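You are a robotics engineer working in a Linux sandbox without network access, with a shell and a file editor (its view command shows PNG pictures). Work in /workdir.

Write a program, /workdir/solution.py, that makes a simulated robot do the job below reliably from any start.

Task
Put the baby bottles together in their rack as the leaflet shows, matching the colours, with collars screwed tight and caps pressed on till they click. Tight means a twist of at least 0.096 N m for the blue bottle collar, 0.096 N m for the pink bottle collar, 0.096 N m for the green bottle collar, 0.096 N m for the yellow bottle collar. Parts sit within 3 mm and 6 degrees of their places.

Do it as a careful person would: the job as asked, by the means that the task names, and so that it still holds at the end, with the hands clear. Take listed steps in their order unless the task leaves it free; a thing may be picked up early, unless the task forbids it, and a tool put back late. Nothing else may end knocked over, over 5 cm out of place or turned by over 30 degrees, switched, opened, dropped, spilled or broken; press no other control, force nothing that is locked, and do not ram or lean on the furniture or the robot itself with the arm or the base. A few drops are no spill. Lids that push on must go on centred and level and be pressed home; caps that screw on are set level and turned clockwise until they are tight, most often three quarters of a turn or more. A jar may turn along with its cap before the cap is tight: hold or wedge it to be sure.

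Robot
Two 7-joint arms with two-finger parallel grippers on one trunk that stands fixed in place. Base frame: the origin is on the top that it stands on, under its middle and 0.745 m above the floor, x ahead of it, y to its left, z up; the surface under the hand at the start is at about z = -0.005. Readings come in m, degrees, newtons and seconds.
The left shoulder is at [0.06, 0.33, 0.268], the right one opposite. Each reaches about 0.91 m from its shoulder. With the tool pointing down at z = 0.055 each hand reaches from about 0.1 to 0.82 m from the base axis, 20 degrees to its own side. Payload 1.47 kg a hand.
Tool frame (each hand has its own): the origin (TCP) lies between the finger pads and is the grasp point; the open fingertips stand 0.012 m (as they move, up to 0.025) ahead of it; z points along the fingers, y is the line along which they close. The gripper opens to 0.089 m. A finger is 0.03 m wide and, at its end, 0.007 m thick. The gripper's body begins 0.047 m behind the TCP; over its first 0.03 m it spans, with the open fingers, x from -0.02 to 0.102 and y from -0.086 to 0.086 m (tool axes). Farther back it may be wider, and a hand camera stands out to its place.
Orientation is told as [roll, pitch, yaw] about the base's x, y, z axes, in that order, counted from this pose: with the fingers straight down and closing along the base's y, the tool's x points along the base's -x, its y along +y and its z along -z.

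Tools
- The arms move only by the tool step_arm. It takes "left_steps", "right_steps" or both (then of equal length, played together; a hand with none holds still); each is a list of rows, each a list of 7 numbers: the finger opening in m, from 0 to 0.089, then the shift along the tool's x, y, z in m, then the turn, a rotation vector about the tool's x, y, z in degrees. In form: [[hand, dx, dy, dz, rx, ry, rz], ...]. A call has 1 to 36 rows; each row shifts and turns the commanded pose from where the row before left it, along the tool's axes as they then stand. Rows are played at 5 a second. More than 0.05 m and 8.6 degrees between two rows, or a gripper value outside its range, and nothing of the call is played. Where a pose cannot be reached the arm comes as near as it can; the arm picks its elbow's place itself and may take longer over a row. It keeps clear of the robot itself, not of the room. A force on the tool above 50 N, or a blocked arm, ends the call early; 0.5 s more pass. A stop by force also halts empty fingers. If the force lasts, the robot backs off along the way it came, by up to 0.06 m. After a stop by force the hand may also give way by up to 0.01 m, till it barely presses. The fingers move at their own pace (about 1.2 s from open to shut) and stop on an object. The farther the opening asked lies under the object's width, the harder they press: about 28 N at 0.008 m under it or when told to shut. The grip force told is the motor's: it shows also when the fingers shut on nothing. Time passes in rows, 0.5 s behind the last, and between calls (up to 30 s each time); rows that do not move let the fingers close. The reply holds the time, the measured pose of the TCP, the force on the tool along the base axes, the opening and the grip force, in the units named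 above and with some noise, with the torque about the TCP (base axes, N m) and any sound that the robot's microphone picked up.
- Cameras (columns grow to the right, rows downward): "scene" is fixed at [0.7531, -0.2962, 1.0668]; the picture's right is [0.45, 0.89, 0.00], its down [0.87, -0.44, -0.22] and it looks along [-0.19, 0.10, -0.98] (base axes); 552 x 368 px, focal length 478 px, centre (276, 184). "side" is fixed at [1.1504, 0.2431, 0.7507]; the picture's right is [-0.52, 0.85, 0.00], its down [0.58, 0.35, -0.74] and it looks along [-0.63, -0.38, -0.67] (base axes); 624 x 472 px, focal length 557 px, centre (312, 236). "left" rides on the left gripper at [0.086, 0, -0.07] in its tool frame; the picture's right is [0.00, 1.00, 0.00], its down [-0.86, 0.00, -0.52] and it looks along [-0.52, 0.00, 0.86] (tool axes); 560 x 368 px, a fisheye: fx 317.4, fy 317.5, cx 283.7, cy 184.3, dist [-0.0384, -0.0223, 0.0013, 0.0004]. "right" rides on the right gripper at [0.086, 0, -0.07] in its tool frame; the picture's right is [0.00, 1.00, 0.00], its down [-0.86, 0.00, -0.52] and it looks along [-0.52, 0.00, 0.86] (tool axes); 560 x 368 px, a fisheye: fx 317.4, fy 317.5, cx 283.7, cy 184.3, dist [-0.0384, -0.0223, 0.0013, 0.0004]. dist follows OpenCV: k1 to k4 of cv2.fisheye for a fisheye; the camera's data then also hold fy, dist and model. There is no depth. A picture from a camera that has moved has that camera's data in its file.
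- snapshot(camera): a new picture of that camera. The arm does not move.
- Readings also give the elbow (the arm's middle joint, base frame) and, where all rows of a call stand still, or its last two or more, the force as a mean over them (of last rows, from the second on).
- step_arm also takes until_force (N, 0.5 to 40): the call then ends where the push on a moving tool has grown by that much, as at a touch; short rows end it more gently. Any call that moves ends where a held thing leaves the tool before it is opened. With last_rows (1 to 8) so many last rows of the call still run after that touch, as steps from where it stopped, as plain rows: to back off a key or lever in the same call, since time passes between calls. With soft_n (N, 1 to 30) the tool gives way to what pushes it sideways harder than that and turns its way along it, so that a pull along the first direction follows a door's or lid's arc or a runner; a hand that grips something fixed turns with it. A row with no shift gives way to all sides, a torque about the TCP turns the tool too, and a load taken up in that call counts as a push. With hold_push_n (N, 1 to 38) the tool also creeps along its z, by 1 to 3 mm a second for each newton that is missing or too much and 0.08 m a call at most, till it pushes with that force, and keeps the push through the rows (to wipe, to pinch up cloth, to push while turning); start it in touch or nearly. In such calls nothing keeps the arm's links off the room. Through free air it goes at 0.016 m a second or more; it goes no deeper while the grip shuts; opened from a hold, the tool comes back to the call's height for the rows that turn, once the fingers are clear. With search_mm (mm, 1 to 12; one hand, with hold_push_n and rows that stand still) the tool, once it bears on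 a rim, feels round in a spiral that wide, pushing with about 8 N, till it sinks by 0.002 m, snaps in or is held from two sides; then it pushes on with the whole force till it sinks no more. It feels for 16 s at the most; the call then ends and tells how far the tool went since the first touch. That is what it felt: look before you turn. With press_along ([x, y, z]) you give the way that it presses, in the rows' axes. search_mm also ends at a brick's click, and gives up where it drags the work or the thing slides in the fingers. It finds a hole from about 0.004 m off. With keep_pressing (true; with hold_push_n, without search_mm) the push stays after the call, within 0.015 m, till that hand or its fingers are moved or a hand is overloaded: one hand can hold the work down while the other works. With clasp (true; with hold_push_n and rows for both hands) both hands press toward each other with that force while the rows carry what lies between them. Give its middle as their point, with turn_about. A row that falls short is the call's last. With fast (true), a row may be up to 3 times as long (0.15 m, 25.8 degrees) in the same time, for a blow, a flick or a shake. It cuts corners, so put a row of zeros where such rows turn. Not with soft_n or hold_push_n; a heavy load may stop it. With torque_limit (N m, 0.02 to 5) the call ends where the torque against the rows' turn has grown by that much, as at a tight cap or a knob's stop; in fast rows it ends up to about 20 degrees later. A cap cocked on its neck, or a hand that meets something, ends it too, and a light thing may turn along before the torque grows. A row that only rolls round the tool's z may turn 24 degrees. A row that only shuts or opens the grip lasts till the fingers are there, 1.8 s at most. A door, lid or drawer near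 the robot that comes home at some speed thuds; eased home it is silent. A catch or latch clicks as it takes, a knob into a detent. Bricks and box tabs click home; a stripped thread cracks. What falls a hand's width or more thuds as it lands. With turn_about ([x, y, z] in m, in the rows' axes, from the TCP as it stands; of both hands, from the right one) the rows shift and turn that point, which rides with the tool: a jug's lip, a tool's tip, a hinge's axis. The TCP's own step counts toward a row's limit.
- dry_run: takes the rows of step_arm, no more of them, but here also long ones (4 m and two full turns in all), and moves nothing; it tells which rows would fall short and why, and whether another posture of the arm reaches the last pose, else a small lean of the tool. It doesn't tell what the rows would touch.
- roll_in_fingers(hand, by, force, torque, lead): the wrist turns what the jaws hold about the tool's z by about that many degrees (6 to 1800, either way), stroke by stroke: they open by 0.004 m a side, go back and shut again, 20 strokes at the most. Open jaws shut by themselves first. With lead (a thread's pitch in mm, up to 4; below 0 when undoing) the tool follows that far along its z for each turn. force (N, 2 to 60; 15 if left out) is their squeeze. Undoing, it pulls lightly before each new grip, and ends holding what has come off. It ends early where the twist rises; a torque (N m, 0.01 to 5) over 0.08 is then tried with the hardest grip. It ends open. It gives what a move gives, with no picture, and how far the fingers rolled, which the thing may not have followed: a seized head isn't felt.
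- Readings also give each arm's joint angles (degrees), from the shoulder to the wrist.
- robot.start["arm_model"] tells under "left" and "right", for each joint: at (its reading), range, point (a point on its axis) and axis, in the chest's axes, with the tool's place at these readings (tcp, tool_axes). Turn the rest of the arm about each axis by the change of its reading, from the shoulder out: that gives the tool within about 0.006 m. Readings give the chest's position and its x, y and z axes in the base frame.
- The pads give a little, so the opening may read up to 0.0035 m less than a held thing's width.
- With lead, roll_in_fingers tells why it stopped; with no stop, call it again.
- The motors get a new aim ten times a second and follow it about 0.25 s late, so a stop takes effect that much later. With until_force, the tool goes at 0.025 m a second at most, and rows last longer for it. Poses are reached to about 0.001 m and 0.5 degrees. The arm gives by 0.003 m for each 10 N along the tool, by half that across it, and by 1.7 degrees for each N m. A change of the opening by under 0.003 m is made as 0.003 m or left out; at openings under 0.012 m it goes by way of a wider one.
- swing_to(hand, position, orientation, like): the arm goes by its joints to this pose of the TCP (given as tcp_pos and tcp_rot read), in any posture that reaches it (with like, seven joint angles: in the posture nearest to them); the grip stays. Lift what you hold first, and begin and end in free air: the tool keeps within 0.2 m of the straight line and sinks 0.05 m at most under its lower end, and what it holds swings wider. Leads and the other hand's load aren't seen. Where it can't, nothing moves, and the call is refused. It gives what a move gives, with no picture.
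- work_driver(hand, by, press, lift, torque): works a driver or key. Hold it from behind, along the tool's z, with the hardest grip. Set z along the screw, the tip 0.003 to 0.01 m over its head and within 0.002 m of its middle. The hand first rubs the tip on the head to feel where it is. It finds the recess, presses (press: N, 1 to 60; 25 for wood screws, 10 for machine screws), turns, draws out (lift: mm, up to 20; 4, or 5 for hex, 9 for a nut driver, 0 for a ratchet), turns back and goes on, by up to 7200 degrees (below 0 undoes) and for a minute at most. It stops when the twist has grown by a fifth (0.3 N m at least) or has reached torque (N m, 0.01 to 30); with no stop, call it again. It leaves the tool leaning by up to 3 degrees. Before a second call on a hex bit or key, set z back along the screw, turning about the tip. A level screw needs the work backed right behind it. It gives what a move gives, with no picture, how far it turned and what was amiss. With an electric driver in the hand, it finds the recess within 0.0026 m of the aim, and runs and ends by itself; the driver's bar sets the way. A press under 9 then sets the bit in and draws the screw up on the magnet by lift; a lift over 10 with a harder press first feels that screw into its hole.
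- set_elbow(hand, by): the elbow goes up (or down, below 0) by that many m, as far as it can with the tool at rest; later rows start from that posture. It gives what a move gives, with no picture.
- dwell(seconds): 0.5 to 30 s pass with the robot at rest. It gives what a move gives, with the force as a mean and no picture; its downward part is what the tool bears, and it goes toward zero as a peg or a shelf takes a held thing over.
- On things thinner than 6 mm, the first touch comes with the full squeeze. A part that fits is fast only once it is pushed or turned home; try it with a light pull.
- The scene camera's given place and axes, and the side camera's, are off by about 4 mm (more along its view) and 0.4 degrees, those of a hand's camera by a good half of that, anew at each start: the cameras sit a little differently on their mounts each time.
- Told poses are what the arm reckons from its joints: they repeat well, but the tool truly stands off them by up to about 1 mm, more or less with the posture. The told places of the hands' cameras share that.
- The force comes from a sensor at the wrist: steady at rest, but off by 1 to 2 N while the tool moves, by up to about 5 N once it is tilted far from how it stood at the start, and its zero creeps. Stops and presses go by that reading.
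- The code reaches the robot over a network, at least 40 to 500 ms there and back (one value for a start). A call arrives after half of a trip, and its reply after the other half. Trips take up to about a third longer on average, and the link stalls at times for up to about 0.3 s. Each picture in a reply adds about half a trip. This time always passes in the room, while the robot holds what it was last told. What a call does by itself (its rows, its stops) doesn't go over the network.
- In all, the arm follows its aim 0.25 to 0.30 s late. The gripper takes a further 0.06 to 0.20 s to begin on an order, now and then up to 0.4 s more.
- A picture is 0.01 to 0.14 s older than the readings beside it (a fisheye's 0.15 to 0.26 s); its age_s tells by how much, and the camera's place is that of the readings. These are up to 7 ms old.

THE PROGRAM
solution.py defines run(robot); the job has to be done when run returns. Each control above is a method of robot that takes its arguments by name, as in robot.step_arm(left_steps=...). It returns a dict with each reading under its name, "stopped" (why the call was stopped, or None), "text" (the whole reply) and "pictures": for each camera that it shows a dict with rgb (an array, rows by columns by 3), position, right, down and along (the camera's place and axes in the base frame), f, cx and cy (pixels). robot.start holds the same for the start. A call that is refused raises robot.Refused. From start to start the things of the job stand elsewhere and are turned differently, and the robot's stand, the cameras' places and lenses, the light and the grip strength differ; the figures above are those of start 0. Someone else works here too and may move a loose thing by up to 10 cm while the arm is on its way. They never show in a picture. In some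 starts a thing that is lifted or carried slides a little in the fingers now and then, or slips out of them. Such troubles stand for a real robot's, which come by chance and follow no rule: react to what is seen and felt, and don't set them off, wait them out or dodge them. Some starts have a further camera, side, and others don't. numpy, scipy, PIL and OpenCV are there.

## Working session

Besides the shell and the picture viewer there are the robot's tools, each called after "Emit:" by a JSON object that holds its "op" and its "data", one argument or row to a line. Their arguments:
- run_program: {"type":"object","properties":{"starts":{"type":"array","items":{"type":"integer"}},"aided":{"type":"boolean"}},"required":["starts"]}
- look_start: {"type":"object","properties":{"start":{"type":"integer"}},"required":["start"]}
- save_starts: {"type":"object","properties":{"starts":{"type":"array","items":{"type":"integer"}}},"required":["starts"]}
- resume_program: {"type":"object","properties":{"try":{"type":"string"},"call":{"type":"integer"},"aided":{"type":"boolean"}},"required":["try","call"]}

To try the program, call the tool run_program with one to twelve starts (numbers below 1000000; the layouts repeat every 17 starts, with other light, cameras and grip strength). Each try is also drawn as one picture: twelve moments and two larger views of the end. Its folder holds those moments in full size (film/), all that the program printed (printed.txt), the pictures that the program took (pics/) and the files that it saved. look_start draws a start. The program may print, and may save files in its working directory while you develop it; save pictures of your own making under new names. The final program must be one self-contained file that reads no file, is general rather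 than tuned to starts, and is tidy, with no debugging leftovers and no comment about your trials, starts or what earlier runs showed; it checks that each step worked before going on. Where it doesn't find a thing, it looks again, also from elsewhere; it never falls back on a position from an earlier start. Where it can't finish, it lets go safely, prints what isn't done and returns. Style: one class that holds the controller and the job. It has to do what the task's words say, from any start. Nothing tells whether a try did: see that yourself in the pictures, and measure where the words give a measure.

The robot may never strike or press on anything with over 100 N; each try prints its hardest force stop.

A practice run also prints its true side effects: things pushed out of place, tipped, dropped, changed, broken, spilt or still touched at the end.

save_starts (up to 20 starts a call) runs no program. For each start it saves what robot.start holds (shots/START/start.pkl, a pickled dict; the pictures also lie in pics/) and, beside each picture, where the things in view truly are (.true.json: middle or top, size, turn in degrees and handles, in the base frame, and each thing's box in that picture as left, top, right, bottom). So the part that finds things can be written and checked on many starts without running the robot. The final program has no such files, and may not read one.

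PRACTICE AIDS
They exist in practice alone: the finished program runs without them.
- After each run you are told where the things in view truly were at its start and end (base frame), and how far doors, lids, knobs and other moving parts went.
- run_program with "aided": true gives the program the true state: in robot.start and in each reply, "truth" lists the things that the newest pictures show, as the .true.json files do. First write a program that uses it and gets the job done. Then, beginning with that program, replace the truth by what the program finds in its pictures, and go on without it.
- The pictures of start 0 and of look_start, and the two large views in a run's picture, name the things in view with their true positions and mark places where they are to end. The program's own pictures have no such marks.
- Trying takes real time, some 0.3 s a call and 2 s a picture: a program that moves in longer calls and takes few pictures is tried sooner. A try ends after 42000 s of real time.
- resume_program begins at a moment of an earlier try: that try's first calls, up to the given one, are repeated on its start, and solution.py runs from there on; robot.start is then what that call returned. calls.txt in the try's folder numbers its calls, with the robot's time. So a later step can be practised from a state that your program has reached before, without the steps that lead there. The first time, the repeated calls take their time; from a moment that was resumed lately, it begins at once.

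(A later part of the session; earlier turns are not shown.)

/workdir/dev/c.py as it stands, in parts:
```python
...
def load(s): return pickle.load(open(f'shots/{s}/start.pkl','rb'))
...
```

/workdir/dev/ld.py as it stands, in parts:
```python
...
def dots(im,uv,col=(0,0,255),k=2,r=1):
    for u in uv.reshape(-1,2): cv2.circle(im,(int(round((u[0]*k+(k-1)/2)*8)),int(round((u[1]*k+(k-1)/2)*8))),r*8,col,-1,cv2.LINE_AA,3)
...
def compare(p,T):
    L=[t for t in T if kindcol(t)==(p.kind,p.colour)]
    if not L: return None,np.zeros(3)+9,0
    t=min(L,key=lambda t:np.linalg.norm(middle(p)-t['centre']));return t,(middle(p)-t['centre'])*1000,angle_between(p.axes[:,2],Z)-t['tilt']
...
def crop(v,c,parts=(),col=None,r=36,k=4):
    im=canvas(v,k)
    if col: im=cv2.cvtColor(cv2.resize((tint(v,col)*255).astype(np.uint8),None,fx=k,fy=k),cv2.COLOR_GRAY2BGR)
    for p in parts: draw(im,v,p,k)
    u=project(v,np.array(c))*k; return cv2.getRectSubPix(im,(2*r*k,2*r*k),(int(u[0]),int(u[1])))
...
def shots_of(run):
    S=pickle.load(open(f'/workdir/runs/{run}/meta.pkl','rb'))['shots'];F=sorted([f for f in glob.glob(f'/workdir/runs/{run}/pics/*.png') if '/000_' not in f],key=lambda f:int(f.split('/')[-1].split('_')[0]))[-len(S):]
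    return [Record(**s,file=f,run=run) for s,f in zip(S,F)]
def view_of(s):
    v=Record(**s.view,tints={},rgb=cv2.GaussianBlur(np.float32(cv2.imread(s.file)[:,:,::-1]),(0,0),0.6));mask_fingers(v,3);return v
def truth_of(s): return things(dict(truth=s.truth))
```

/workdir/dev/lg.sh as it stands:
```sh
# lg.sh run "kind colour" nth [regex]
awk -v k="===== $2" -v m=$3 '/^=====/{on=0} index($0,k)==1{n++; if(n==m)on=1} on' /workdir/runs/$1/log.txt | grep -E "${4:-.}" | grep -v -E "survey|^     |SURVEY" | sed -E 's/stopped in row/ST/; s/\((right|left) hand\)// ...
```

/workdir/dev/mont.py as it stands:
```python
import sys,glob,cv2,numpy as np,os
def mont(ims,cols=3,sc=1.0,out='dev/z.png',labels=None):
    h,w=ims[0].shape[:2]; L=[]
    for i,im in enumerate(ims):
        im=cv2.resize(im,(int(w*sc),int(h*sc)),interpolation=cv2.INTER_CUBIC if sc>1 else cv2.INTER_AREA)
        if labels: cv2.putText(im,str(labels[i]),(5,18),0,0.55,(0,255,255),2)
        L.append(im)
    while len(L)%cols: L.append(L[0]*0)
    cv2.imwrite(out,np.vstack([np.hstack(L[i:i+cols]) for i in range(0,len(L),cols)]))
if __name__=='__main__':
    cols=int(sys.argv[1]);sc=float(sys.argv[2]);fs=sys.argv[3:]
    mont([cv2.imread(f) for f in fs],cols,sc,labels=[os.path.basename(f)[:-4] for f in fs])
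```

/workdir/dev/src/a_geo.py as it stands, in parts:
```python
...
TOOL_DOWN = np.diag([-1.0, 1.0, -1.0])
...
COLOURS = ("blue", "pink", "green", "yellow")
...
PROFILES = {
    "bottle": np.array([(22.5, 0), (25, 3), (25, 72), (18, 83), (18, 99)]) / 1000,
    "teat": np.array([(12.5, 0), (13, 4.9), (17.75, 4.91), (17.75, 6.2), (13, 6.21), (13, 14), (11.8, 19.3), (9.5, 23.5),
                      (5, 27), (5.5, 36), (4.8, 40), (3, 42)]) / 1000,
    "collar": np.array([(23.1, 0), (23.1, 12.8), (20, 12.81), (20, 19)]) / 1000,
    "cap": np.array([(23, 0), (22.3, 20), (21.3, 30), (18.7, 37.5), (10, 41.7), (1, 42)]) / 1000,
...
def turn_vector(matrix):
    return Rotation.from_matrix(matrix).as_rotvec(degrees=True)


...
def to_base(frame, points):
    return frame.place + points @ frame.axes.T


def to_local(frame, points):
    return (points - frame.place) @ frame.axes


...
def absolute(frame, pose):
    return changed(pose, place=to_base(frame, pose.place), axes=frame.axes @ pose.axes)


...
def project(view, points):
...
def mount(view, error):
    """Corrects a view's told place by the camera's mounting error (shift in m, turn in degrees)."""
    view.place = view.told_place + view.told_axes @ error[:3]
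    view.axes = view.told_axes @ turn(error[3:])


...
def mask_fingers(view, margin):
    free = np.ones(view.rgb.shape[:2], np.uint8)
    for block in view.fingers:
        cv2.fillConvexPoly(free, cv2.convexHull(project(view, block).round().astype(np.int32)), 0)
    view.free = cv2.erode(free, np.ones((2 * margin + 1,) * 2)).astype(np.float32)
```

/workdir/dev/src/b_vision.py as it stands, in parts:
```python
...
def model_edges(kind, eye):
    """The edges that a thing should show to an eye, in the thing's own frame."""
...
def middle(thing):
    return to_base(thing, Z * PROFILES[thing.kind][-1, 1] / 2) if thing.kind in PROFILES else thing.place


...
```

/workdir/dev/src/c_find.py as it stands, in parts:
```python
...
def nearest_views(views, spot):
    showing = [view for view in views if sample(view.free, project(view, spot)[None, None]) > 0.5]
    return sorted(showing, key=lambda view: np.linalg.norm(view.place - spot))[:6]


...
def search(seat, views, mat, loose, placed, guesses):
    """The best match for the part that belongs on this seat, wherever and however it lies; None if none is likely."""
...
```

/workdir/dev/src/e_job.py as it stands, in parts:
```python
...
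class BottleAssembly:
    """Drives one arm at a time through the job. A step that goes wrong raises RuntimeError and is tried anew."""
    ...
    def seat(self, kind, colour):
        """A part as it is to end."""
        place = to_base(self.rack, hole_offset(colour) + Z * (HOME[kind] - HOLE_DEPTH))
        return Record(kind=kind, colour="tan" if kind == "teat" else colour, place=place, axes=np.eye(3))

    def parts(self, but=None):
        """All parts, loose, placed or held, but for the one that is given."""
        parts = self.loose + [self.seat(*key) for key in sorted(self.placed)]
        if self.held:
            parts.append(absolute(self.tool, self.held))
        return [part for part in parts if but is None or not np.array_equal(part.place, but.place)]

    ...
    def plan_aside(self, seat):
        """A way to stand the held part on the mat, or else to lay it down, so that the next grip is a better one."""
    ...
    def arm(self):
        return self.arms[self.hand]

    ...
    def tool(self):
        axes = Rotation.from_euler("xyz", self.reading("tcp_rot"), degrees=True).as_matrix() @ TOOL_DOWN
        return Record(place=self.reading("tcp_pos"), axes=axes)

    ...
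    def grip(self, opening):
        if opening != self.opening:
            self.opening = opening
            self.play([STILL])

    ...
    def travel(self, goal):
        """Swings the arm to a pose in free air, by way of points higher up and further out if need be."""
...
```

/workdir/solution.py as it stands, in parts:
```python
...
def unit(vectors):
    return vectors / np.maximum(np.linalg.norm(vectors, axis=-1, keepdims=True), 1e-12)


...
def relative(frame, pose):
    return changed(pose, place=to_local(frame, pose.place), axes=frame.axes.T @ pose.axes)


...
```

```bash
cd /workdir; awk '/^===== bottle yellow call 293/{on=1} /^===== bottle yellow call 394/{on=0} on' runs/016_start6/log.txt | grep -v -E "^      ?(bottle|cap|collar|teat)|survey.*(travel|use)|fit follow" | sed -E 's/  +/ /g; s/, / /g; s/0\.([0-9]{2})/.\1/g; s/ F \[[^]]*\] Tz [^ ]*//' | cut -c1-170; W=150 sh dev/lg.sh 016_start6 "teat pink" 1 "PLAN|=> foll|held|aim|exam|put_in|MISH"
```

```text
===== bottle yellow call 293
PLAN right bottle yellow [ .3732 -.36 .0165] tilt 91.3 score .83 ERR [1.2 0. 0.5] truetilt 90 yaw 94.0 lean 75 cost 145 room .0180 direct False
294 t509.3 pick.use.park.grip l [.5006 .0808 .2001] [0.0 -0.1 -96.1] w .0888 0.0 q [29 8 0 112 0 60 113] 
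295 t512.6 pick.use.park.travel l [.36 .5204 .3503] [-0.1 0.2 -160.1] w .0888 0.1 q [-33 -24 1 120 0 83 -13] 
296 t513.9 pick.grip r [.3601 -.5198 .3501] [-0.2 0.1 159.9] w .0715 0.0 q [-33 -24 0 120 0 84 -12] 
297 t515.6 pick.travel r [.3381 -.381 .176] [-6.5 16.2 -176.6] w .0715 0.0 q [-17 -48 0 168 16 48 -31] 
 => follow bottle yellow [ .3732 -.3615 .0165] tilt 91.3 score .82 ERR [ 1.2 -1.5 0.5] truetilt 90 yaw 94.0
300 t521.7 pick.approach.move r [.3495 -.3708 .0866] [-7.0 16.3 -177.2] w .0715 0.0 q [-8 -28 -4 174 25 22 -37] 
 => follow bottle yellow [ .3728 -.3615 .0163] tilt 90.9 score .83 ERR [ 0.8 -1.5 0.3] truetilt 90 yaw 94.0
303 t526.7 pick.approach.move r [.3576 -.3646 .0269] [-6.6 16.1 -177.1] w .0715 0.2 q [28 -7 -27 169 64 5 -68] 
 => follow bottle yellow [ .3727 -.3615 .0161] tilt 90.5 score .84 ERR [ 0.7 -1.5 0.1] truetilt 90 yaw 94.0
306 t529.5 pick.grip r [.3576 -.3646 .0271] [-6.6 16.1 -177.1] w .0493 22.0 q [28 -7 -27 169 64 5 -67] 
307 t531.1 pick.move r [.3547 -.3666 .0467] [-6.6 16.1 -177.1] w .0493 22.1 q [9 -15 -15 173 39 8 -47] 
308 t533.2 pick.move r [.3375 -.3815 .1766] [-6.5 16.1 -177.1] w .0493 22.1 q [-16 -48 -2 168 14 48 -30] 
 fit see_held bottle yellow [ .3535 -.3798 .1652] tilt 90.6 score .70 ERR [ 1.5 -1.8 0.2] truetilt 90 yaw 94.0
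 fit see_held bottle yellow [ .3533 -.3799 .1652] tilt 89.4 score .76 ERR [ 1.3 -1.9 0.2] truetilt 90 yaw 94.0
311 t538.4 put_aside.travel r [.6193 .1108 .1772] [0.0 15.6 -74.8] w .0493 21.9 q [34 52 0 51 16 73 -76] 
312 t544.2 put_aside.move r [.6203 .1098 .0555] [-0.1 15.6 -74.9] w .0493 22.0 q [33 58 1 60 16 58 -79] 
313 t547.9 put_aside.touch.move r [.6207 .1109 .0366] [0.0 15.7 -75.5] w .0493 21.1 q [33 59 2 61 16 56 -79] stopped in row 15 (right hand): the force on the tool changed
314 t549.3 put_aside.release.grip r [.6207 .1109 .0366] [0.0 15.6 -75.5] w .0723 0.1 q [33 59 1 61 16 56 -79] 
315 t550.9 put_aside.release.move r [.6201 .1112 .0671] [0.0 15.6 -75.5] w .0723 0.1 q [33 56 2 60 16 59 -78] 
316 t552.8 put_aside.release.withdraw.move r [.6221 .1043 .1649] [0.0 15.6 -75.5] w .0723 0.0 q [32 51 2 54 14 70 -76] 
317 t554.0 survey.look_from.grip r [.6221 .1043 .1649] [0.0 15.6 -75.5] w .0888 0.1 q [32 51 2 54 14 70 -76] 
SURVEY True rack [.5038 .0416 .0261] tilt 0.0 score .97 yaw 4.01 [(array([-.0017 .0004 .0027 -.1887 -.2743 .1224]) np.int64(-90)) (array([ .001  -.0005 .0055 -.2366 -.119
PLAN right bottle yellow [.6157 .1238 .0257] tilt 89.3 score .69 ERR [ 0.7 -1.2 0.7] truetilt 90 yaw -165.0 lean 45 cost 119 room .0116 direct False
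343 t598.0 pick.use.park.travel l [.3601 .5197 .35] [0.0 -0.2 -160.1] w .0888 0.0 q [-33 -24 1 120 0 84 -13] 
344 t599.2 pick.grip r [.3604 -.5199 .3497] [0.1 -0.2 160.2] w .072 0.1 q [-33 -24 1 120 0 84 -13] 
345 t602.5 pick.travel r [.6467 .054 .1766] [-6.1 44.0 -79.3] w .072 0.1 q [21 50 -1 60 47 75 -98] 
 => follow bottle yellow [.6166 .1248 .0251] tilt 90.1 score .84 ERR [ 1.6 -0.2 0.1] truetilt 90 yaw -165.0
348 t609.4 pick.approach.move r [.632 .0879 .0927] [-6.1 44.0 -79.3] w .072 0.1 q [23 56 1 64 49 66 -102] 
 => follow bottle yellow [.6166 .1251 .0251] tilt 90.1 score .86 ERR [1.6 0.1 0.1] truetilt 90 yaw -165.0
351 t614.3 pick.approach.move r [.6214 .1081 .0359] [-6.1 44.0 -79.3] w .072 0.0 q [25 62 3 63 50 61 -105] 
 => follow bottle yellow [.6166 .1251 .0254] tilt 89.6 score .83 ERR [1.6 0.1 0.4] truetilt 90 yaw -165.0
354 t617.2 pick.grip r [.6215 .1079 .0358] [-6.8 44.3 -79.7] w .0496 22.1 q [25 62 3 62 50 61 -104] 
355 t618.8 pick.move r [.6252 .1015 .0538] [-6.5 44.2 -79.6] w .0496 22.1 q [24 60 3 63 49 62 -104] 
356 t620.9 pick.move r [.6459 .0544 .1773] [-6.5 44.2 -79.6] w .0496 21.8 q [20 50 0 60 47 75 -98] 
 fit see_held bottle yellow [.6414 .0719 .1668] tilt 89.5 score .80 ERR [ 1.4 -0.1 0.8] truetilt 90 yaw -165.0
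 fit see_held bottle yellow [.6417 .0717 .1677] tilt 88.3 score .83 ERR [ 1.7 -0.3 1.7] truetilt 90 yaw -165.0
359 t622.0 put_aside.travel r [.6458 .0545 .1771] [-6.5 44.2 -79.6] w .0496 22.1 q [20 50 0 60 47 75 -98] 
MISHAP the robot refused a move (it found no way there; nothing moved)
 fit see_held bottle yellow [.6414 .0719 .1668] tilt 89.5 score .80 ERR [ 1.4 -0.1 0.8] truetilt 90 yaw -165.0
 fit see_held bottle yellow [.6417 .0717 .1676] tilt 88.3 score .83 ERR [ 1.7 -0.3 1.6] truetilt 90 yaw -165.0
362 t624.0 free_hand.put_aside.travel r [.6458 .0545 .1771] [-6.5 44.2 -79.6] w .0496 22.0 q [20 50 0 60 47 75 -98] 
 fit see_held bottle yellow [.6414 .0719 .1668] tilt 89.5 score .80 ERR [ 1.4 -0.1 0.8] truetilt 90 yaw -165.0
 fit see_held bottle yellow [.6417 .0717 .1676] tilt 88.3 score .83 ERR [ 1.7 -0.3 1.6] truetilt 90 yaw -165.0
365 t626.2 free_hand.put_aside.travel r [.6458 .0545 .1771] [-6.5 44.2 -79.6] w .0496 21.6 q [20 50 0 60 47 75 -98] 
 fit see_held bottle yellow [.6414 .0719 .1668] tilt 89.5 score .80 ERR [ 1.4 -0.1 0.8] truetilt 90 yaw -165.0
 fit see_held bottle yellow [.6417 .0717 .1676] tilt 88.3 score .83 ERR [ 1.7 -0.3 1.6] truetilt 90 yaw -165.0
368 t628.3 free_hand.put_aside.travel r [.6458 .0545 .1771] [-6.5 44.2 -79.6] w .0496 21.8 q [20 50 0 60 47 75 -98] 
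369 t630.7 survey.look_from.grip r [.6458 .0545 .177] [-6.5 44.2 -79.6] w .0888 0.1 q [20 50 0 60 47 75 -98] ['heard: thud']
SURVEY True rack [.5037 .0415 .0261] tilt 0.0 score .96 yaw 4.04 [(array([-.0017 .0004 .0027 -.1887 -.2743 .1224]) np.int64(-90)) (array([ .001  -.0005 .0055 -.2366 -.119
PLAN left teat tan [.6728 .0318 .0211] tilt 0.0 score .78 ERR [ 0.8 -0.2 0.1] truetilt 0 yaw 132.0 lean 0 cost 11 room .0102 direct True
 => follow teat tan [.672 .0314 .0211] tilt 0.0 score .71 ERR [-0. -0.6 0.1] truetilt 0 yaw 132.0
 => follow teat tan [.6718 .0311 .0211] tilt 0.0 score .75 ERR [-0.2 -0.9 0.1] truetilt 0 yaw 132.0
 => follow teat tan [.6717 .031 .0211] tilt 0.0 score .74 ERR [-0.3 -1. 0.1] truetilt 0 yaw 132.0
575 put_in.travel l [.5071 -.0079 .2088] [0.1 0.0 95.0] F [1.3 -0.9 -0.3] Tz 0.0 w .0195 12.5 
 fit see_held teat tan [.5057 .0026 .1957] tilt 0.2 score .40 ERR [-0.3 -0.4 -0.3] truetilt 0 yaw 62.0
 fit see_held teat tan [.5056 .0044 .1938] tilt 5.2 score .61 ERR [-0.4 1.4 -2.2] truetilt 0 yaw 62.0
 fit take_aim bottle pink [.5052 .002 .0546] tilt 0.0 score .82 ERR [ 0.2 -0. -0.4] truetilt 0 yaw 41.0
578 put_in.move l [.5071 -.0085 .2023] [0.0 5.3 95.0] F [1.0 -0.9 -0.2] Tz -.01 w .0195 12.6 
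 fit see_held teat tan [.5053 .0025 .1859] tilt 0.1 score .59 ERR [-0.7 1.5 -3.1] truetilt 5 yaw 62.0
 fit see_held teat tan [.5054 .0019 .1867] tilt 2.0 score .62 ERR [-0.6 0.9 -2.3] truetilt 5 yaw 62.0
 fit take_aim bottle pink [.5053 .002 .0546] tilt 0.0 score .81 ERR [ 0.3 -0. -0.4] truetilt 0 yaw 41.0
581 put_in.move l [.5066 -.0096 .1864] [0.0 5.3 95.0] F [0.9 -0.8 -0.2] Tz -.01 w .0195 12.0 
582 put_in.move l [.5071 -.009 .1503] [0.0 5.3 95.0] F [1.0 -0.8 -0.2] Tz -.01 w .0195 12.6 
583 put_in.touch.move l [.5083 -.0097 .1379] [0.0 5.3 95.0] F [0.8 -0.7 -0.2] Tz -.01 w .0195 12.5 ST 13 : F changed by as much as was asked
584 put_in.release.grip l [.5084 -.0098 .1379] [0.0 5.3 95.1] F [0.9 -0.7 -0.2] Tz -.01 w .0376 0.1 
585 put_in.release.move l [.5078 -.0102 .1684] [-0.1 5.4 95.0] F [1.0 -0.8 -0.2] Tz -.02 w .0376 0.0 
586 put_in.release.withdraw.move l [.5079 -.0086 .2001] [-0.1 5.4 95.0] F [1.2 -0.8 -0.4] Tz -.02 w .0376 0.1 
587 examine.travel l [.5058 .0024 .2002] [-0.1 0.2 103.6] F [1.1 -0.8 -0.6] Tz 0.0 w .0376 0.1 
590 examine.travel l [.5063 .0022 .1997] [0.0 0.2 -96.3] F [0.9 -0.8 -0.4] Tz -.01 w .0376 0.0 
 fit examine teat tan [.5062 .0071 .1274] tilt 13.5 score .33 ERR [ 1.2 -3.9 6.4] truetilt 52 yaw 56.0
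MISHAP it does not sit right
```

```bash
cd /workdir; export OMP_NUM_THREADS=1 OPENBLAS_NUM_THREADS=1; cat >> dev/ld.py <<'E'
def held_of(s,v):
    p=absolute(s.tool,s.held);w=2*np.abs(to_local(s.tool,v.fingers[0])[:,1]).min();y=s.held.axes[1];p.squash=np.eye(3)-(1-min(w/s.held.grip.width,1))*np.outer(y,y);return p
def draw(im,v,p,k=2,others=()):
    e=model_edges(p.kind,to_local(p,v.place))
    for r,c in ((0,(0,0,255)),(1,(255,0,0)),(2,(0,255,255))): dots(im,project(v,to_base(p,e[e[:,9]==r,:3]@getattr(p,'squash',np.eye(3)))),c,k)
E
python - <<'E'
exec(open('dev/ld.py').read())
ims=[];ims2=[]
for run,ns in (('016_start4',(390,)),('016_start6',(577,)),('016_start0',(264,)),('016_start3',(199,))):
  for s in shots_of(run):
    if s.n in ns:
        v=view_of(s);p=held_of(s,v)
        ims+=[crop(v,middle(p),[p],r=75,k=2)];ims2+=[crop(v,middle(p),[p],col='tan',r=75,k=2)]
mont(ims+ims2,4)
E
grep -h -A1 "fit see_held" runs/016*/log.txt | grep see_held | awk 'NR%2==1' | python -c "
import sys,re,numpy as np
for l in sys.stdin:
    m=re.search(r'tilt (\S+) score (\S+) ERR \[(.*)\] truetilt (\S+)',l)
    if m and (np.abs(np.array(m[3].split(),float)).max()>2.2 or abs(float(m[1])-float(m[4]))>3): print(l.strip())
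"
```

```text
fit see_held cap green [ 0.5183 -0.076   0.2089] tilt 0.2 score 0.69 ERR [ 0.3 -0.   0.9] truetilt 4 yaw 114.0
fit see_held cap green [ 0.5205 -0.0763  0.1989] tilt 0.2 score 0.73 ERR [-0.5 -0.3  0.9] truetilt 4 yaw 114.0
fit see_held teat tan [0.4508 0.0814 0.1935] tilt 0.3 score 0.42 ERR [ 0.8 -5.6  5.5] truetilt 3 yaw -178.0
fit see_held cap blue [ 0.4707 -0.0733  0.2115] tilt 0.0 score 0.38 ERR [-1.3 -1.3 -0.5] truetilt 5 yaw 39.0
fit see_held cap blue [ 0.4676 -0.0741  0.2018] tilt 0.0 score 0.34 ERR [-1.4 -1.1 -0.2] truetilt 5 yaw 39.0
fit see_held teat tan [0.466  0.1421 0.1987] tilt 20.3 score 0.51 ERR [-2.  -0.9 -0.3] truetilt 1 yaw -47.0
fit see_held bottle yellow [0.4325 0.1376 0.3182] tilt 55.0 score 0.12 ERR [-202.5   70.6  293.2] truetilt 90 yaw -168.0
fit see_held teat tan [0.5053 0.0025 0.1859] tilt 0.1 score 0.59 ERR [-0.7  1.5 -3.1] truetilt 5 yaw 62.0
fit see_held teat tan [0.5075 0.0027 0.1956] tilt 0.0 score 0.32 ERR [ 0.5 -0.3  0.6] truetilt 5 yaw -102.0
fit see_held teat tan [0.5056 0.0013 0.1863] tilt 0.1 score 0.47 ERR [ 0.6 -0.7  1.3] truetilt 8 yaw -102.0
```

View /workdir/dev/z.png

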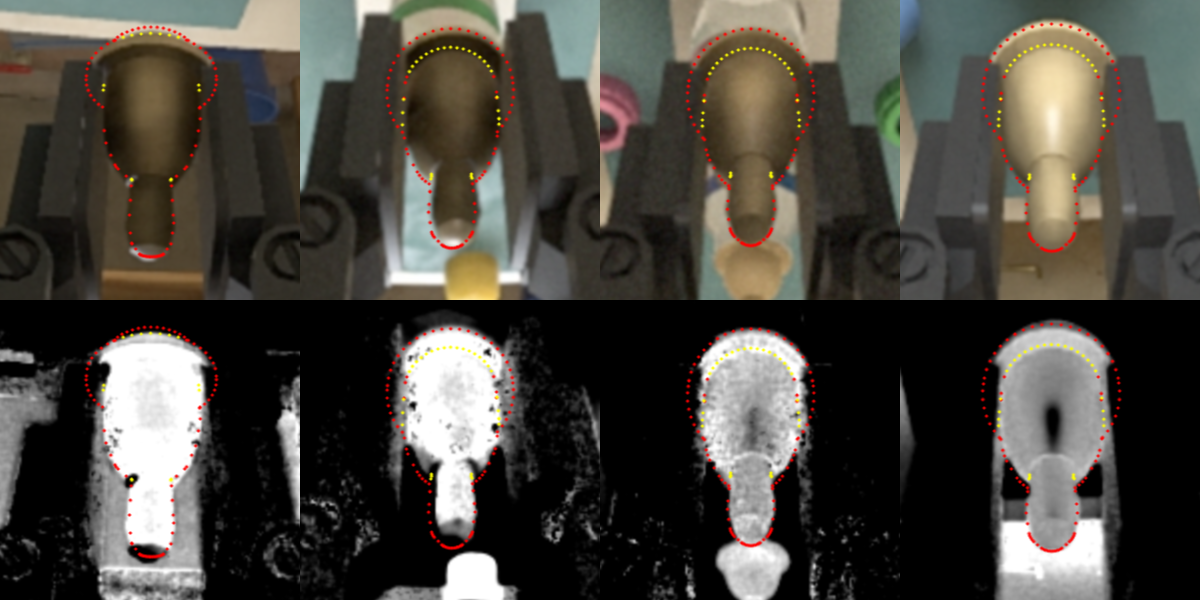

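```bash
cd /workdir; W=150 sh dev/lg.sh 016_start2 "teat green" 1 "PLAN|=> foll|held|exam.*teat|pick.(grip|move)|put_in|MISH" | grep -v release; W=150 sh dev/lg.sh 016_start2 "cap blue" 1 "PLAN|=> foll|held|exam.*cap|MISH"; sed -n 355,362p runs/016_start6/calls.txt | cut -c1-300; python - <<'E'
exec(open('dev/ld.py').read())
import json
s=shots_of('016_start1')[20];print(s.truth if isinstance(s.truth,list) and 0 else json.dumps(s.truth)[:1200])
E
```

```text
PLAN left teat tan [.6645 .156 .0195] tilt 0.0 score .77 ERR [ 0.5 -0. -0.5] truetilt 0 yaw -108.0 lean 0 cost 2 room .0180 direct True
245 pick.grip l [.3601 .52 .3498] [-0.1 0.1 -160.0] F [-0.2 0.3 0.1] Tz 0.0 w .0481 0.0 
 => follow teat tan [.6644 .1561 .0195] tilt 0.0 score .70 ERR [ 0.4 0.1 -0.5] truetilt 0 yaw -108.0
 => follow teat tan [.6644 .1562 .0195] tilt 0.0 score .75 ERR [ 0.4 0.2 -0.5] truetilt 0 yaw -108.0
 => follow teat tan [.6643 .1562 .0195] tilt 0.0 score .70 ERR [ 0.3 0.2 -0.5] truetilt 0 yaw -108.0
255 pick.grip l [.6646 .1561 .0328] [0.3 0.1 164.6] F [-0.6 0.8 2.8] Tz 0.0 w .0196 13.9 
256 pick.move l [.6649 .1561 .0526] [0.2 0.0 164.6] F [0.0 0.8 0.0] Tz 0.0 w .0196 13.1 
257 pick.move l [.6634 .1563 .2162] [0.3 0.1 164.6] F [-0.1 0.9 0.2] Tz .01 w .0196 12.7 
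258 put_in.travel l [.449 .0823 .2168] [0.2 0.1 94.5] F [-0.3 0.8 0.0] Tz 0.0 w .0196 13.3 
 fit see_held teat tan [.4486 .083 .2032] tilt 0.2 score .35 ERR [-0.4 1. 0.2] truetilt 0 yaw -178.0
 fit see_held teat tan [.4492 .0755 .2082] tilt 3.2 score .60 ERR [ 0.2 -6.5 5.2] truetilt 0 yaw -178.0
261 put_in.move l [.4507 .0887 .2012] [-0.2 3.1 94.6] F [0.1 0.4 0.2] Tz 0.0 w .0196 13.2 
 fit see_held teat tan [.4508 .0814 .1935] tilt 0.3 score .42 ERR [ 0.8 -5.6 5.5] truetilt 3 yaw -178.0
 fit see_held teat tan [.4504 .0864 .1905] tilt 2.9 score .64 ERR [ 0.4 -0.6 2.5] truetilt 3 yaw -178.0
264 put_in.move l [.4502 .0839 .1885] [0.0 6.2 94.6] F [0.5 0.4 0.4] Tz -.01 w .0196 13.2 
265 put_in.move l [.4504 .0838 .1514] [0.0 6.1 94.5] F [0.0 0.3 0.3] Tz 0.0 w .0196 13.6 
266 put_in.touch.move l [.4509 .0832 .1434] [0.0 6.1 94.5] F [0.2 0.3 0.7] Tz 0.0 w .0196 13.8 ST 9 : F changed by as much as was asked
267 put_in l [.4506 .0823 .1413] [-0.3 6.2 93.5] F [1.5 0.4 4.8] Tz 0.0 w .0196 13.8 ['the left tool went since the first touch: [-.0005 -.0008 -.002]
268 put_in.ease.move l [.45 .083 .1418] [0.0 5.8 94.6] F [0.9 -0.1 2.8] Tz 0.0 w .0196 13.2 
269 put_in.ease.move l [.4495 .0832 .1414] [0.1 5.6 94.6] F [0.6 0.6 0.3] Tz -.01 w .0196 13.6 
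 fit examine teat tan [.4493 .08 .129 ] tilt 0.3 score .82 ERR [ 0.3 -0. 0. ] truetilt 0 yaw -179.0
PLAN right cap blue [ .6526 -.3197 .0195] tilt 0.0 score .76 ERR [ 0.6 -2.7 -4.5] truetilt 13 yaw 18.0 lean 0 cost 4 room .0180 direct True
 => follow cap blue [ .6504 -.3202 .0195] tilt 0.0 score .65 ERR [-1.6 -3.2 -4.5] truetilt 13 yaw 18.0
 => follow cap blue [ .6512 -.3169 .0241] tilt 12.8 score .84 ERR [-0.8 0.1 0.1] truetilt 13 yaw 18.0
 => follow cap blue [ .6514 -.317 .024 ] tilt 12.7 score .74 ERR [-0.6 -0. -0. ] truetilt 13 yaw 18.0
 fit see_held cap blue [ .4707 -.0733 .2115] tilt 0.0 score .38 ERR [-1.3 -1.3 -0.5] truetilt 5 yaw 39.0
 fit see_held cap blue [ .471 -.0759 .2086] tilt 3.4 score .51 ERR [-1. -3.9 -3.4] truetilt 5 yaw 39.0
 fit see_held cap blue [ .4676 -.0741 .2018] tilt 0.0 score .34 ERR [-1.4 -1.1 -0.2] truetilt 5 yaw 39.0
 fit see_held cap blue [ .4681 -.0773 .1984] tilt 0.7 score .56 ERR [-0.9 -4.3 -3.6] truetilt 5 yaw 39.0
 fit examine cap blue [ .4685 -.0688 .139 ] tilt 1.0 score .70 ERR [-0.5 0.2 1. ] truetilt 8 yaw 40.0
355 618.8 s step_arm
356 620.9 s step_arm
357 622.0 s dwell
358 622.0 s snapshot
359 624.0 s dwell
360 624.1 s snapshot
361 626.2 s dwell
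362 626.3 s snapshot
[{"name": "blue baby bottle", "centre": [0.502, -0.407, 0.053], "size": [0.05, 0.05, 0.099], "yaw": -113.0, "tilt": 0, "foot_top_z": [0.004, 0.103]}, {"name": "bottle teat", "centre": [0.639, -0.433, 0.016], "size": [0.036, 0.035, 0.042], "yaw": -25.0, "tilt": 0, "foot_top_z": [-0.005, 0.037]}, {"name": "pink baby bottle", "centre": [0.448, 0.224, 0.053], "size": [0.05, 0.05, 0.099], "yaw": 87.0, "tilt": 0, "foot_top_z": [0.004, 0.103]}, {"name": "bottle teat", "centre": [0.552, -0.147, 0.025], "size": [0.036, 0.035, 0.042], "yaw": -135.0, "tilt": 0, "foot_top_z": [0.004, 0.046]}, {"name": "green baby bottle", "centre": [0.382, -0.051, 0.053], "size": [0.05, 0.05, 0.099], "yaw": -131.0, "tilt": 0, "foot_top_z": [0.004, 0.103]}, {"name": "bottle teat", "centre": [0.567, -0.019, 0.025], "size": [0.036, 0.035, 0.042], "yaw": 2.0, "tilt": 0, "foot_top_z": [0.004, 0.046]}, {"name": "yellow baby bottle", "centre": [0.354, -0.334, 0.053], "size": [0.05, 0.05, 0.099], "yaw": -136.0, "tilt": 0, "foot_top_z": [0.004, 0.103]}, {"name": "bottle teat", "centre": [0.617, 0.118, 0.025], "size": [0.036, 0.035, 0.042], "yaw": 109.0, "tilt": 0, "foot_top_z": [0.004, 0.046]}, {"name": "blue bottle co
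```

```bash
cd /workdir; export OMP_NUM_THREADS=1 OPENBLAS_NUM_THREADS=1; cat >> dev/ld.py <<'E'
def surveys_of(run):
    """Lists (shots of a survey, the next shot)."""
    S=shots_of(run);R=[];cur=[]
    for i,s in enumerate(S):
        if s.where.endswith('look_from'): cur.append(s)
        elif cur: R.append((cur,s));cur=[]
    return R
def calibrated(run):
    S=shots_of(run);M={}
    for s in S:
        v=s.view
        if not s.where.startswith('prepare'): M[v['hand']]=(np.r_[(v['place']-v['told_place'])@v['told_axes'],turn_vector(v['told_axes'].T@v['axes'])],v['white'])
    def f(s):
        v=view_of(s);mount(v,M[v.hand][0]);v.white=M[v.hand][1];mask_fingers(v,3);return v
    return f
def all_truth(shots):
    T=[]
    for s in shots[::-1]:
        T+=[t for t in truth_of(s) if not any(u['name']==t['name'] and np.linalg.norm(np.subtract(u['centre'],t['centre']))<.02 for u in T)]
    return T
E
python - <<'E'
exec(open('dev/ld.py').read())
ims=[]
for run,n,c in (('016_start4',372,[.588,.349,.021]),('016_start6',619,[.505,.011,.121])):
    f=calibrated(run);shots,nx=[x for x in surveys_of(run) if x[0][-1].n<=n][-1];V=[f(s) for s in shots];print(len(V))
    p=min(nx.parts,key=lambda p:np.linalg.norm(middle(p)-c));print(p.score,compare(p,all_truth(shots)))
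    N=nearest_views(V,np.array(c));N=(N+N)[:6];print([round(np.linalg.norm(v.place-c),2) for v in N])
    ims+=[crop(v,c,[p],r=26,k=4) for v in N]+[crop(v,c,[],col='tan',r=26,k=4) for v in N]
mont(ims,6)
E
```

```text
8
0.7776409742496736 ({'name': 'bottle teat', 'centre': [0.588, 0.349, 0.021], 'size': [0.036, 0.035, 0.042], 'yaw': -74.0, 'tilt': 0, 'foot_top_z': [0.0, 0.042]}, array([-1.3444, -5.748 ,  3.3297]), np.float64(21.293614096358258))
[np.float64(0.38), np.float64(0.43), np.float64(0.56), np.float64(0.59), np.float64(0.38), np.float64(0.43)]
8
0.6870526224890374 ({'name': 'bottle teat', 'centre': [0.505, 0.011, 0.121], 'size': [0.036, 0.035, 0.042], 'yaw': 56.0, 'tilt': 52, 'foot_top_z': [0.09, 0.153]}, array([ 1.161 , -1.0858,  0.4539]), np.float64(-7.53014685177471))
[np.float64(0.3), np.float64(0.32), np.float64(0.33), np.float64(0.4), np.float64(0.41), np.float64(0.45)]
```

View /workdir/dev/z.png

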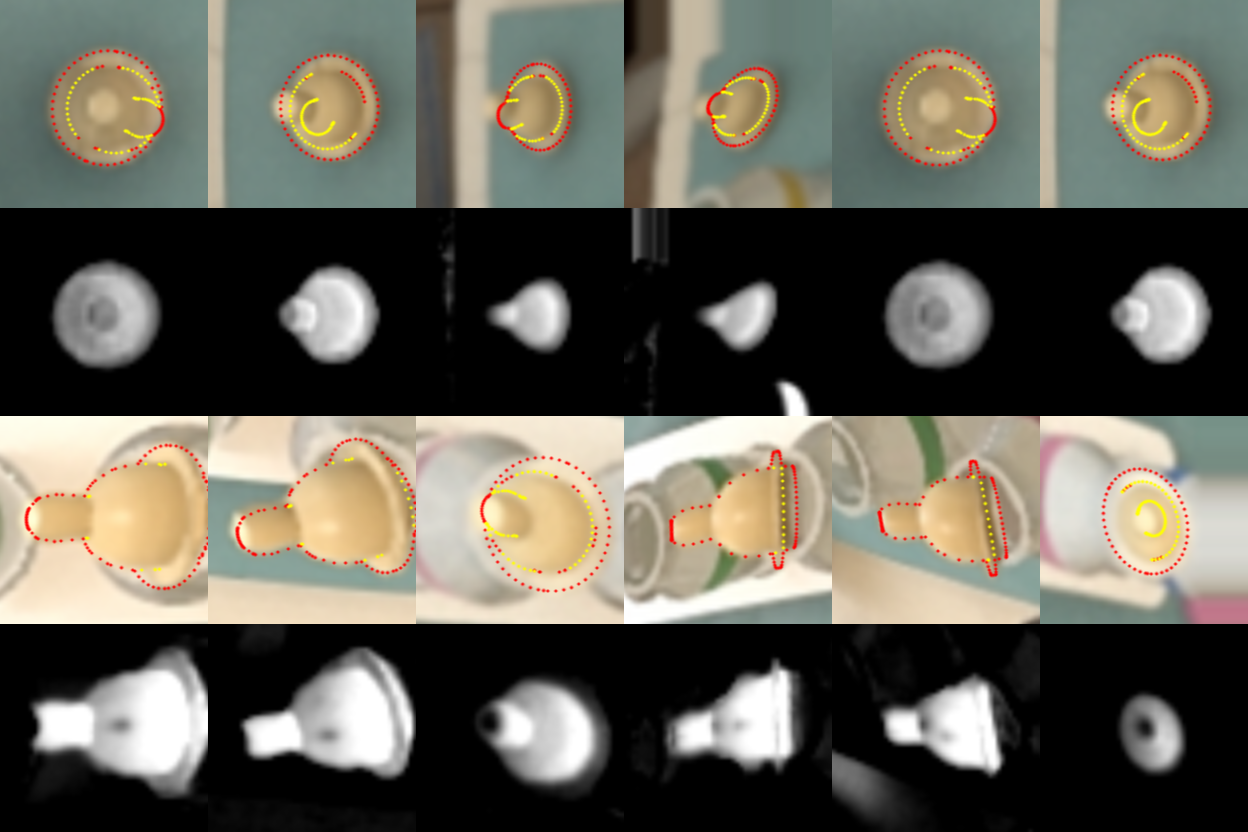

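```bash
cd /workdir; for a in 'green 1' 'pink 2' 'green 2' 'pink 3' 'green 3' 'pink 4'; do set -- $a; W=130 sh dev/lg.sh 016_start6 "teat $1" $2 "PLAN|fit foll|pick.(app|tra)|MISH" | awk '!/fit follow/{k=0} /fit follow/{k++} k<2'; done
```

```text
PLAN left teat tan [.5062 .0099 .1215] tilt 44.5 score .69 ERR [ 1.2 -1.1 0.5] truetilt 52 yaw 56.0 lean 0 cost 17 room .0092 dire
622 pick.travel l [.5053 .0439 .2147] [0.6 -44.5 -90.6] F [1.1 -1.0 0.2] Tz -.11 w .0483 0.1 
 fit follow teat tan [.5059 .0057 .1215] tilt 44.5 score .55 ERR [ 0.9 -5.3 0.5] truetilt 52 yaw 56.0
625 pick.approach.move l [.5057 .0338 .196] [0.7 -44.4 -90.7] F [1.0 -0.8 0.2] Tz -0.1 w .0483 0.1 
 fit follow teat tan [.5056 .0096 .1237] tilt 42.8 score .46 ERR [ 0.6 -1.4 2.7] truetilt 52 yaw 56.0
628 pick.approach.move l [.5055 .0123 .14] [0.7 -44.4 -90.7] F [1.2 -0.9 0.2] Tz -.13 w .0483 0.1 
 fit follow teat tan [.5058 .012 .1247] tilt 42.4 score .26 ERR [0.8 1. 3.7] truetilt 52 yaw 56.0
MISHAP it is no longer where it was
PLAN right teat tan [.5067 .0089 .1228] tilt 36.7 score .65 ERR [ 1.7 -2.1 1.8] truetilt 52 yaw 56.0 lean 0 cost 15 room .0094 dir
660 pick.travel r [.5071 .0347 .2162] [2.5 -36.6 -97.8] F [0.5 -0.1 -1.0] Tz -.07 w .0483 0.0 
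 fit follow teat tan [.5075 .0054 .1228] tilt 36.7 score .46 ERR [ 2.5 -5.6 1.8] truetilt 52 yaw 56.0
663 pick.approach.move r [.5062 .0266 .1966] [2.5 -36.6 -97.9] F [0.7 0.1 -0.9] Tz -.08 w .0483 0.0 
 fit follow teat tan [.5066 .0081 .1238] tilt 37.0 score .31 ERR [ 1.6 -2.9 2.8] truetilt 52 yaw 56.0
MISHAP it is no longer where it was
PLAN left teat tan [.5065 .0089 .1223] tilt 37.5 score .67 ERR [ 1.5 -2.1 1.3] truetilt 52 yaw 56.0 lean 0 cost 15 room .0090 dire
695 pick.travel l [.5057 .0354 .2153] [2.9 -37.5 -97.3] F [1.1 -0.8 0.2] Tz -0.1 w .0483 0.0 
 fit follow teat tan [.5061 .0038 .1223] tilt 37.5 score .43 ERR [ 1.1 -7.2 1.3] truetilt 52 yaw 56.0
698 pick.approach.move l [.5046 .0258 .1967] [2.9 -37.5 -97.4] F [1.2 -1.0 0.2] Tz -.11 w .0483 0.1 
 fit follow teat tan [.5066 .0078 .1235] tilt 37.6 score .35 ERR [ 1.6 -3.2 2.5] truetilt 52 yaw 56.0
701 pick.approach.move l [.506 .0096 .1409] [2.9 -37.5 -97.4] F [1.1 -0.9 0.3] Tz -0.1 w .0483 0.1 
 fit follow teat tan [.5065 .0128 .1247] tilt 41.3 score .18 ERR [1.5 1.8 3.7] truetilt 52 yaw 56.0
MISHAP it is no longer where it was
PLAN left teat tan [.5062 .0093 .122 ] tilt 40.2 score .70 ERR [ 1.2 -1.7 1. ] truetilt 52 yaw 56.0 lean 0 cost 24 room .0086 dire
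734 pick.travel l [.5031 .0378 .2149] [4.2 -40.0 -97.7] F [1.2 -0.7 0.3] Tz -.13 w .0483 0.0 
 fit follow teat tan [.5062 .0036 .122 ] tilt 40.2 score .47 ERR [ 1.2 -7.4 1. ] truetilt 52 yaw 56.0
737 pick.approach.move l [.5032 .029 .1967] [4.2 -40.0 -97.7] F [1.3 -0.8 0.2] Tz -.12 w .0483 0.1 
 fit follow teat tan [.506 .0083 .1238] tilt 39.4 score .39 ERR [ 1. -2.7 2.8] truetilt 52 yaw 56.0
740 pick.approach.move l [.5059 .0107 .1415] [4.6 -40.0 -98.0] F [1.4 -0.9 0.1] Tz -.13 w .0483 0.1 
 fit follow teat tan [.5061 .01 .1253] tilt 39.4 score .25 ERR [ 1.1 -1. 4.3] truetilt 52 yaw 56.0
MISHAP it is no longer where it was
PLAN right teat tan [.5061 .01 .1211] tilt 45.8 score .65 ERR [ 1.1 -1. 0.1] truetilt 52 yaw 56.0 lean 7 cost 20 room .0082 direct
772 pick.travel r [.5036 .0449 .2099] [1.5 -38.3 -91.2] F [0.9 0.4 -1.6] Tz -0.1 w .0483 0.1 
 fit follow teat tan [.5066 .0075 .1211] tilt 45.8 score .66 ERR [ 1.6 -3.5 0.1] truetilt 52 yaw 56.0
775 pick.approach.move r [.5052 .0365 .1892] [1.5 -38.2 -91.2] F [0.4 0.0 -1.4] Tz -.06 w .0483 0.2 
 fit follow teat tan [.5064 .0094 .122 ] tilt 45.7 score .52 ERR [ 1.4 -1.6 1. ] truetilt 52 yaw 56.0
778 pick.approach.move r [.5071 .0163 .1331] [1.6 -38.2 -90.7] F [0.5 0.2 -1.3] Tz -.07 w .0483 0.1 
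 fit follow teat tan [.5071 .0104 .1221] tilt 45.7 score .25 ERR [ 2.1 -0.6 1.1] truetilt 52 yaw 56.0
MISHAP it is no longer where it was
PLAN left teat tan [.5063 .01 .1214] tilt 48.1 score .63 ERR [ 1.3 -1. 0.4] truetilt 52 yaw 56.0 lean 0 cost 24 room .0073 direct 
810 pick.travel l [.5039 .0547 .2075] [2.9 -48.0 -93.0] F [1.0 -1.0 0.2] Tz -.11 w .0483 0.0 
 fit follow teat tan [.5062 .0083 .1214] tilt 48.1 score .49 ERR [ 1.2 -2.7 0.4] truetilt 52 yaw 56.0
813 pick.approach.move l [.5045 .0432 .1843] [3.0 -48.0 -92.6] F [1.2 -0.9 0.4] Tz -.12 w .0483 0.1 
 fit follow teat tan [.5065 .0099 .1217] tilt 48.6 score .34 ERR [ 1.5 -1.1 0.7] truetilt 52 yaw 56.0
816 pick.approach.move l [.5059 .0195 .131] [2.9 -48.0 -93.1] F [1.2 -0.8 0.2] Tz -.12 w .0483 0.1 
 fit follow teat tan [.5061 .0082 .1219] tilt 48.8 score .51 ERR [ 1.1 -2.8 0.9] truetilt 52 yaw 56.0
```

```bash
cd /workdir; export OMP_NUM_THREADS=1 OPENBLAS_NUM_THREADS=1; cat >> dev/ld.py <<'E'
def job_at(s,q=None):
    """The job's state at a shot."""
    St=pickle.load(open(f'/workdir/runs/{s.run}/meta.pkl','rb'))['states'];j=BottleAssembly.__new__(BottleAssembly);vars(j).update(pickle.loads(St[max([n for n in St if n<=s.n] or [min(St)])]))
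    j.hand=h=s.view['hand'];j.held=s.held;j.rack=s.rack;j.mat=s.mat;P=s.parts[:len(s.parts)-bool(s.held)]
    j.loose=[p for p in P if hasattr(p,'score')];j.placed={(k,c) for k in PROFILES for c in COLOURS if any(p.kind==k and np.allclose(p.place,j.seat(k,c).place) for p in P)}
    j.opening=w=2*np.abs(to_local(s.tool,s.view['fingers'][0])[:,1]).min()
    j.readings={h+'_tcp_pos':s.tool.place,h+'_tcp_rot':Rotation.from_matrix(s.tool.axes@TOOL_DOWN).as_euler('xyz',degrees=True),h+'_width':w,h+'_joint angles':q}
    return j
E
python - <<'E'
exec(open('dev/ld.py').read())
s=[s for s in shots_of('016_start6') if s.n==358][0];j=job_at(s,[20,50,0,60,47,75,-98])
w=j.plan_aside(j.seat('bottle','yellow'))
j.call=lambda c,**k: print(c,{a:np.round(b,3) if a!='hand' else b for a,b in k.items()})
j.travel(w.hover);print(j.arm.range)
E
grep -h -o -E "^[0-9]+ t[0-9.]+ [a-z_.]*travel .* q \[[^]]*\]" runs/016*/log.txt | sed -E 's/.* ([lr]) \[.* q \[/\1 /; s/[],]//g' | python -c "
import sys,numpy as np
A=np.array([l.split()[1:] for l in sys.stdin],float);print(A.min(0),A.max(0))"
```

```text
swing_to {'hand': 'right', 'position': array([0.616, 0.115, 0.208]), 'orientation': array([  0.   , -45.121,  90.   ]), 'like': array([29.513, 35.455,  0.   , 82.601, 53.369, 50.207, 88.027])}
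[[-175.  175.]
 [-116.  118.]
 [-175.  175.]
 [  -3.  181.]
 [-175.  175.]
 [ -95.  178.]
 [-175.  175.]]
[ -43.  -60.  -41.   36.  -36.   -2. -143.] [ 63.  56.  17. 168.  63. 116. 157.]
```

```bash
cd /workdir; cat dev/src/*.py > solution.py; cat >> solution.py <<'E'

def run(robot):
    L=[robot.start]
    def sw(p,o,like=None):
        try:
            r=robot.swing_to(hand='right',position=p,orientation=o,**({'like':like} if like else {}));L[0]=r;print('ok',p,o,r['right_joint angles'],r['stopped']);return True
        except robot.Refused as e: print('REFUSED',p,o,like,e)
    p0,o0,q0=(robot.start['right_'+k] for k in ('tcp_pos','tcp_rot','joint angles'));print(p0,o0,q0)
    back=lambda: sw(list(p0),list(o0),list(q0))
    p,o,q=[0.616,0.115,0.208],[0,-45.1,90],[29.5,35.5,0,82.6,53.4,50.2,88]
    T=Record(place=np.array(p0),axes=Rotation.from_euler('xyz',o0,degrees=True).as_matrix()@TOOL_DOWN);g=relative(T,Record(place=np.array(p),axes=Rotation.from_euler('xyz',o,degrees=True).as_matrix()@TOOL_DOWN))
    v=turn_vector(g.axes)
    for w in (v,v-360*unit(v)): print(w,robot.dry_run(right_steps=[[0.04,*g.place.tolist(),*w.tolist()]])['text'][:600])
    if sw(p,o,q): back()
    if sw(p,o): back()
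    if sw([0.616,0.115,0.28],o,q): back()
    if sw([0.63,0.08,0.25],[0,0,0],[25,40,0,70,0,70,0]):
        if sw(p,o,q): back()
E
```

```text
(no output)
```

Emit:
{"op": "resume_program", "data": {
  "try": "016_start6",
  "call": 356,
  "aided": true
}}

```text
start 6: the program ran to its end; ended at 621 s after 6 calls; force stops 0; side effects: by bottle3 is still touched; picture: runs/017_start6/film.png
truly, at the start (base frame, m): blue baby bottle middle [0.352, -0.223, 0.016], turned -80.0 degrees; bottle teat middle [0.684, -0.147, 0.021], turned -7.0 degrees; pink baby bottle middle [0.409, 0.159, 0.05], turned 8.0 degrees; bottle teat middle [0.661, 0.038, 0.021], turned 92.0 degrees; green baby bottle middle [0.323, 0.335, 0.041], turned -94.0 degrees; bottle teat middle [0.591, 0.035, 0.021], turned -42.0 degrees; yellow baby bottle middle [0.372, -0.36, 0.016], turned 94.0 degrees; bottle teat middle [0.641, 0.429, 0.016], turned -44.0 degrees; blue bottle collar middle [0.634, 0.252, 0.01], turned 141.0 degrees; blue bottle cap middle [0.509, -0.325, 0.02], turned 88.0 degrees; pink bottle collar middle [0.496, -0.185, 0.01], turned -147.0 degrees; pink bottle cap middle [0.387, 0.259, 0.019], turned -117.0 degrees; green bottle collar middle [0.667, -0.078, 0.01], turned 72.0 degrees; green bottle cap middle [0.661, -0.29, 0.021], turned 174.0 degrees; yellow bottle collar middle [0.624, 0.333, 0.01], turned -108.0 degrees; yellow bottle cap middle [0.448, 0.383, 0.021], turned -172.0 degrees
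truly, at the end (base frame, m): blue baby bottle middle [0.512, -0.075, 0.055], turned 36.0 degrees; bottle teat middle [0.684, -0.147, 0.021], turned -7.0 degrees; pink baby bottle middle [0.505, 0.002, 0.055], turned 41.0 degrees; bottle teat middle [0.661, 0.038, 0.021], turned 92.0 degrees; green baby bottle middle [0.5, 0.08, 0.055], turned 176.0 degrees; bottle teat middle [0.591, 0.035, 0.021], turned -42.0 degrees; yellow baby bottle middle [0.64, 0.072, 0.166], turned -165.0 degrees; bottle teat middle [0.641, 0.429, 0.016], turned -44.0 degrees; blue bottle collar middle [0.634, 0.252, 0.01], turned 141.0 degrees; blue bottle cap middle [0.509, -0.326, 0.02], turned 88.0 degrees; pink bottle collar middle [0.496, -0.185, 0.01], turned -147.0 degrees; pink bottle cap middle [0.386, 0.259, 0.019], turned -117.0 degrees; green bottle collar middle [0.667, -0.078, 0.01], turned 72.0 degrees; green bottle cap middle [0.661, -0.29, 0.021], turned 174.0 degrees; yellow bottle collar middle [0.624, 0.333, 0.01], turned -108.0 degrees; yellow bottle cap middle [0.448, 0.383, 0.021], turned -172.0 degrees
[0.6459, 0.0541, 0.177] [-6.5, 44.2, -79.6] [20.3, 50.5, -0.3, 60.0, 46.8, 75.3, -97.9]
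[  -1.98360419  -20.7713383  -171.40377359] right hand would fall short: row 1 (row 1: joint 7 at its end (1 is at the shoulder); short by 0.015 m and 35.0 degrees; another posture of the arm reaches the last pose)
[  2.15203609  22.53507521 185.95801932] every row is in reach
REFUSED [0.616, 0.115, 0.208] [0, -45.1, 90] [29.5, 35.5, 0, 82.6, 53.4, 50.2, 88] it found no way there; nothing moved
REFUSED [0.616, 0.115, 0.208] [0, -45.1, 90] None it found no way there; nothing moved
REFUSED [0.616, 0.115, 0.28] [0, -45.1, 90] [29.5, 35.5, 0, 82.6, 53.4, 50.2, 88] it found no way there; nothing moved
REFUSED [0.63, 0.08, 0.25] [0, 0, 0] [25, 40, 0, 70, 0, 70, 0] it found no way there; nothing moved
```

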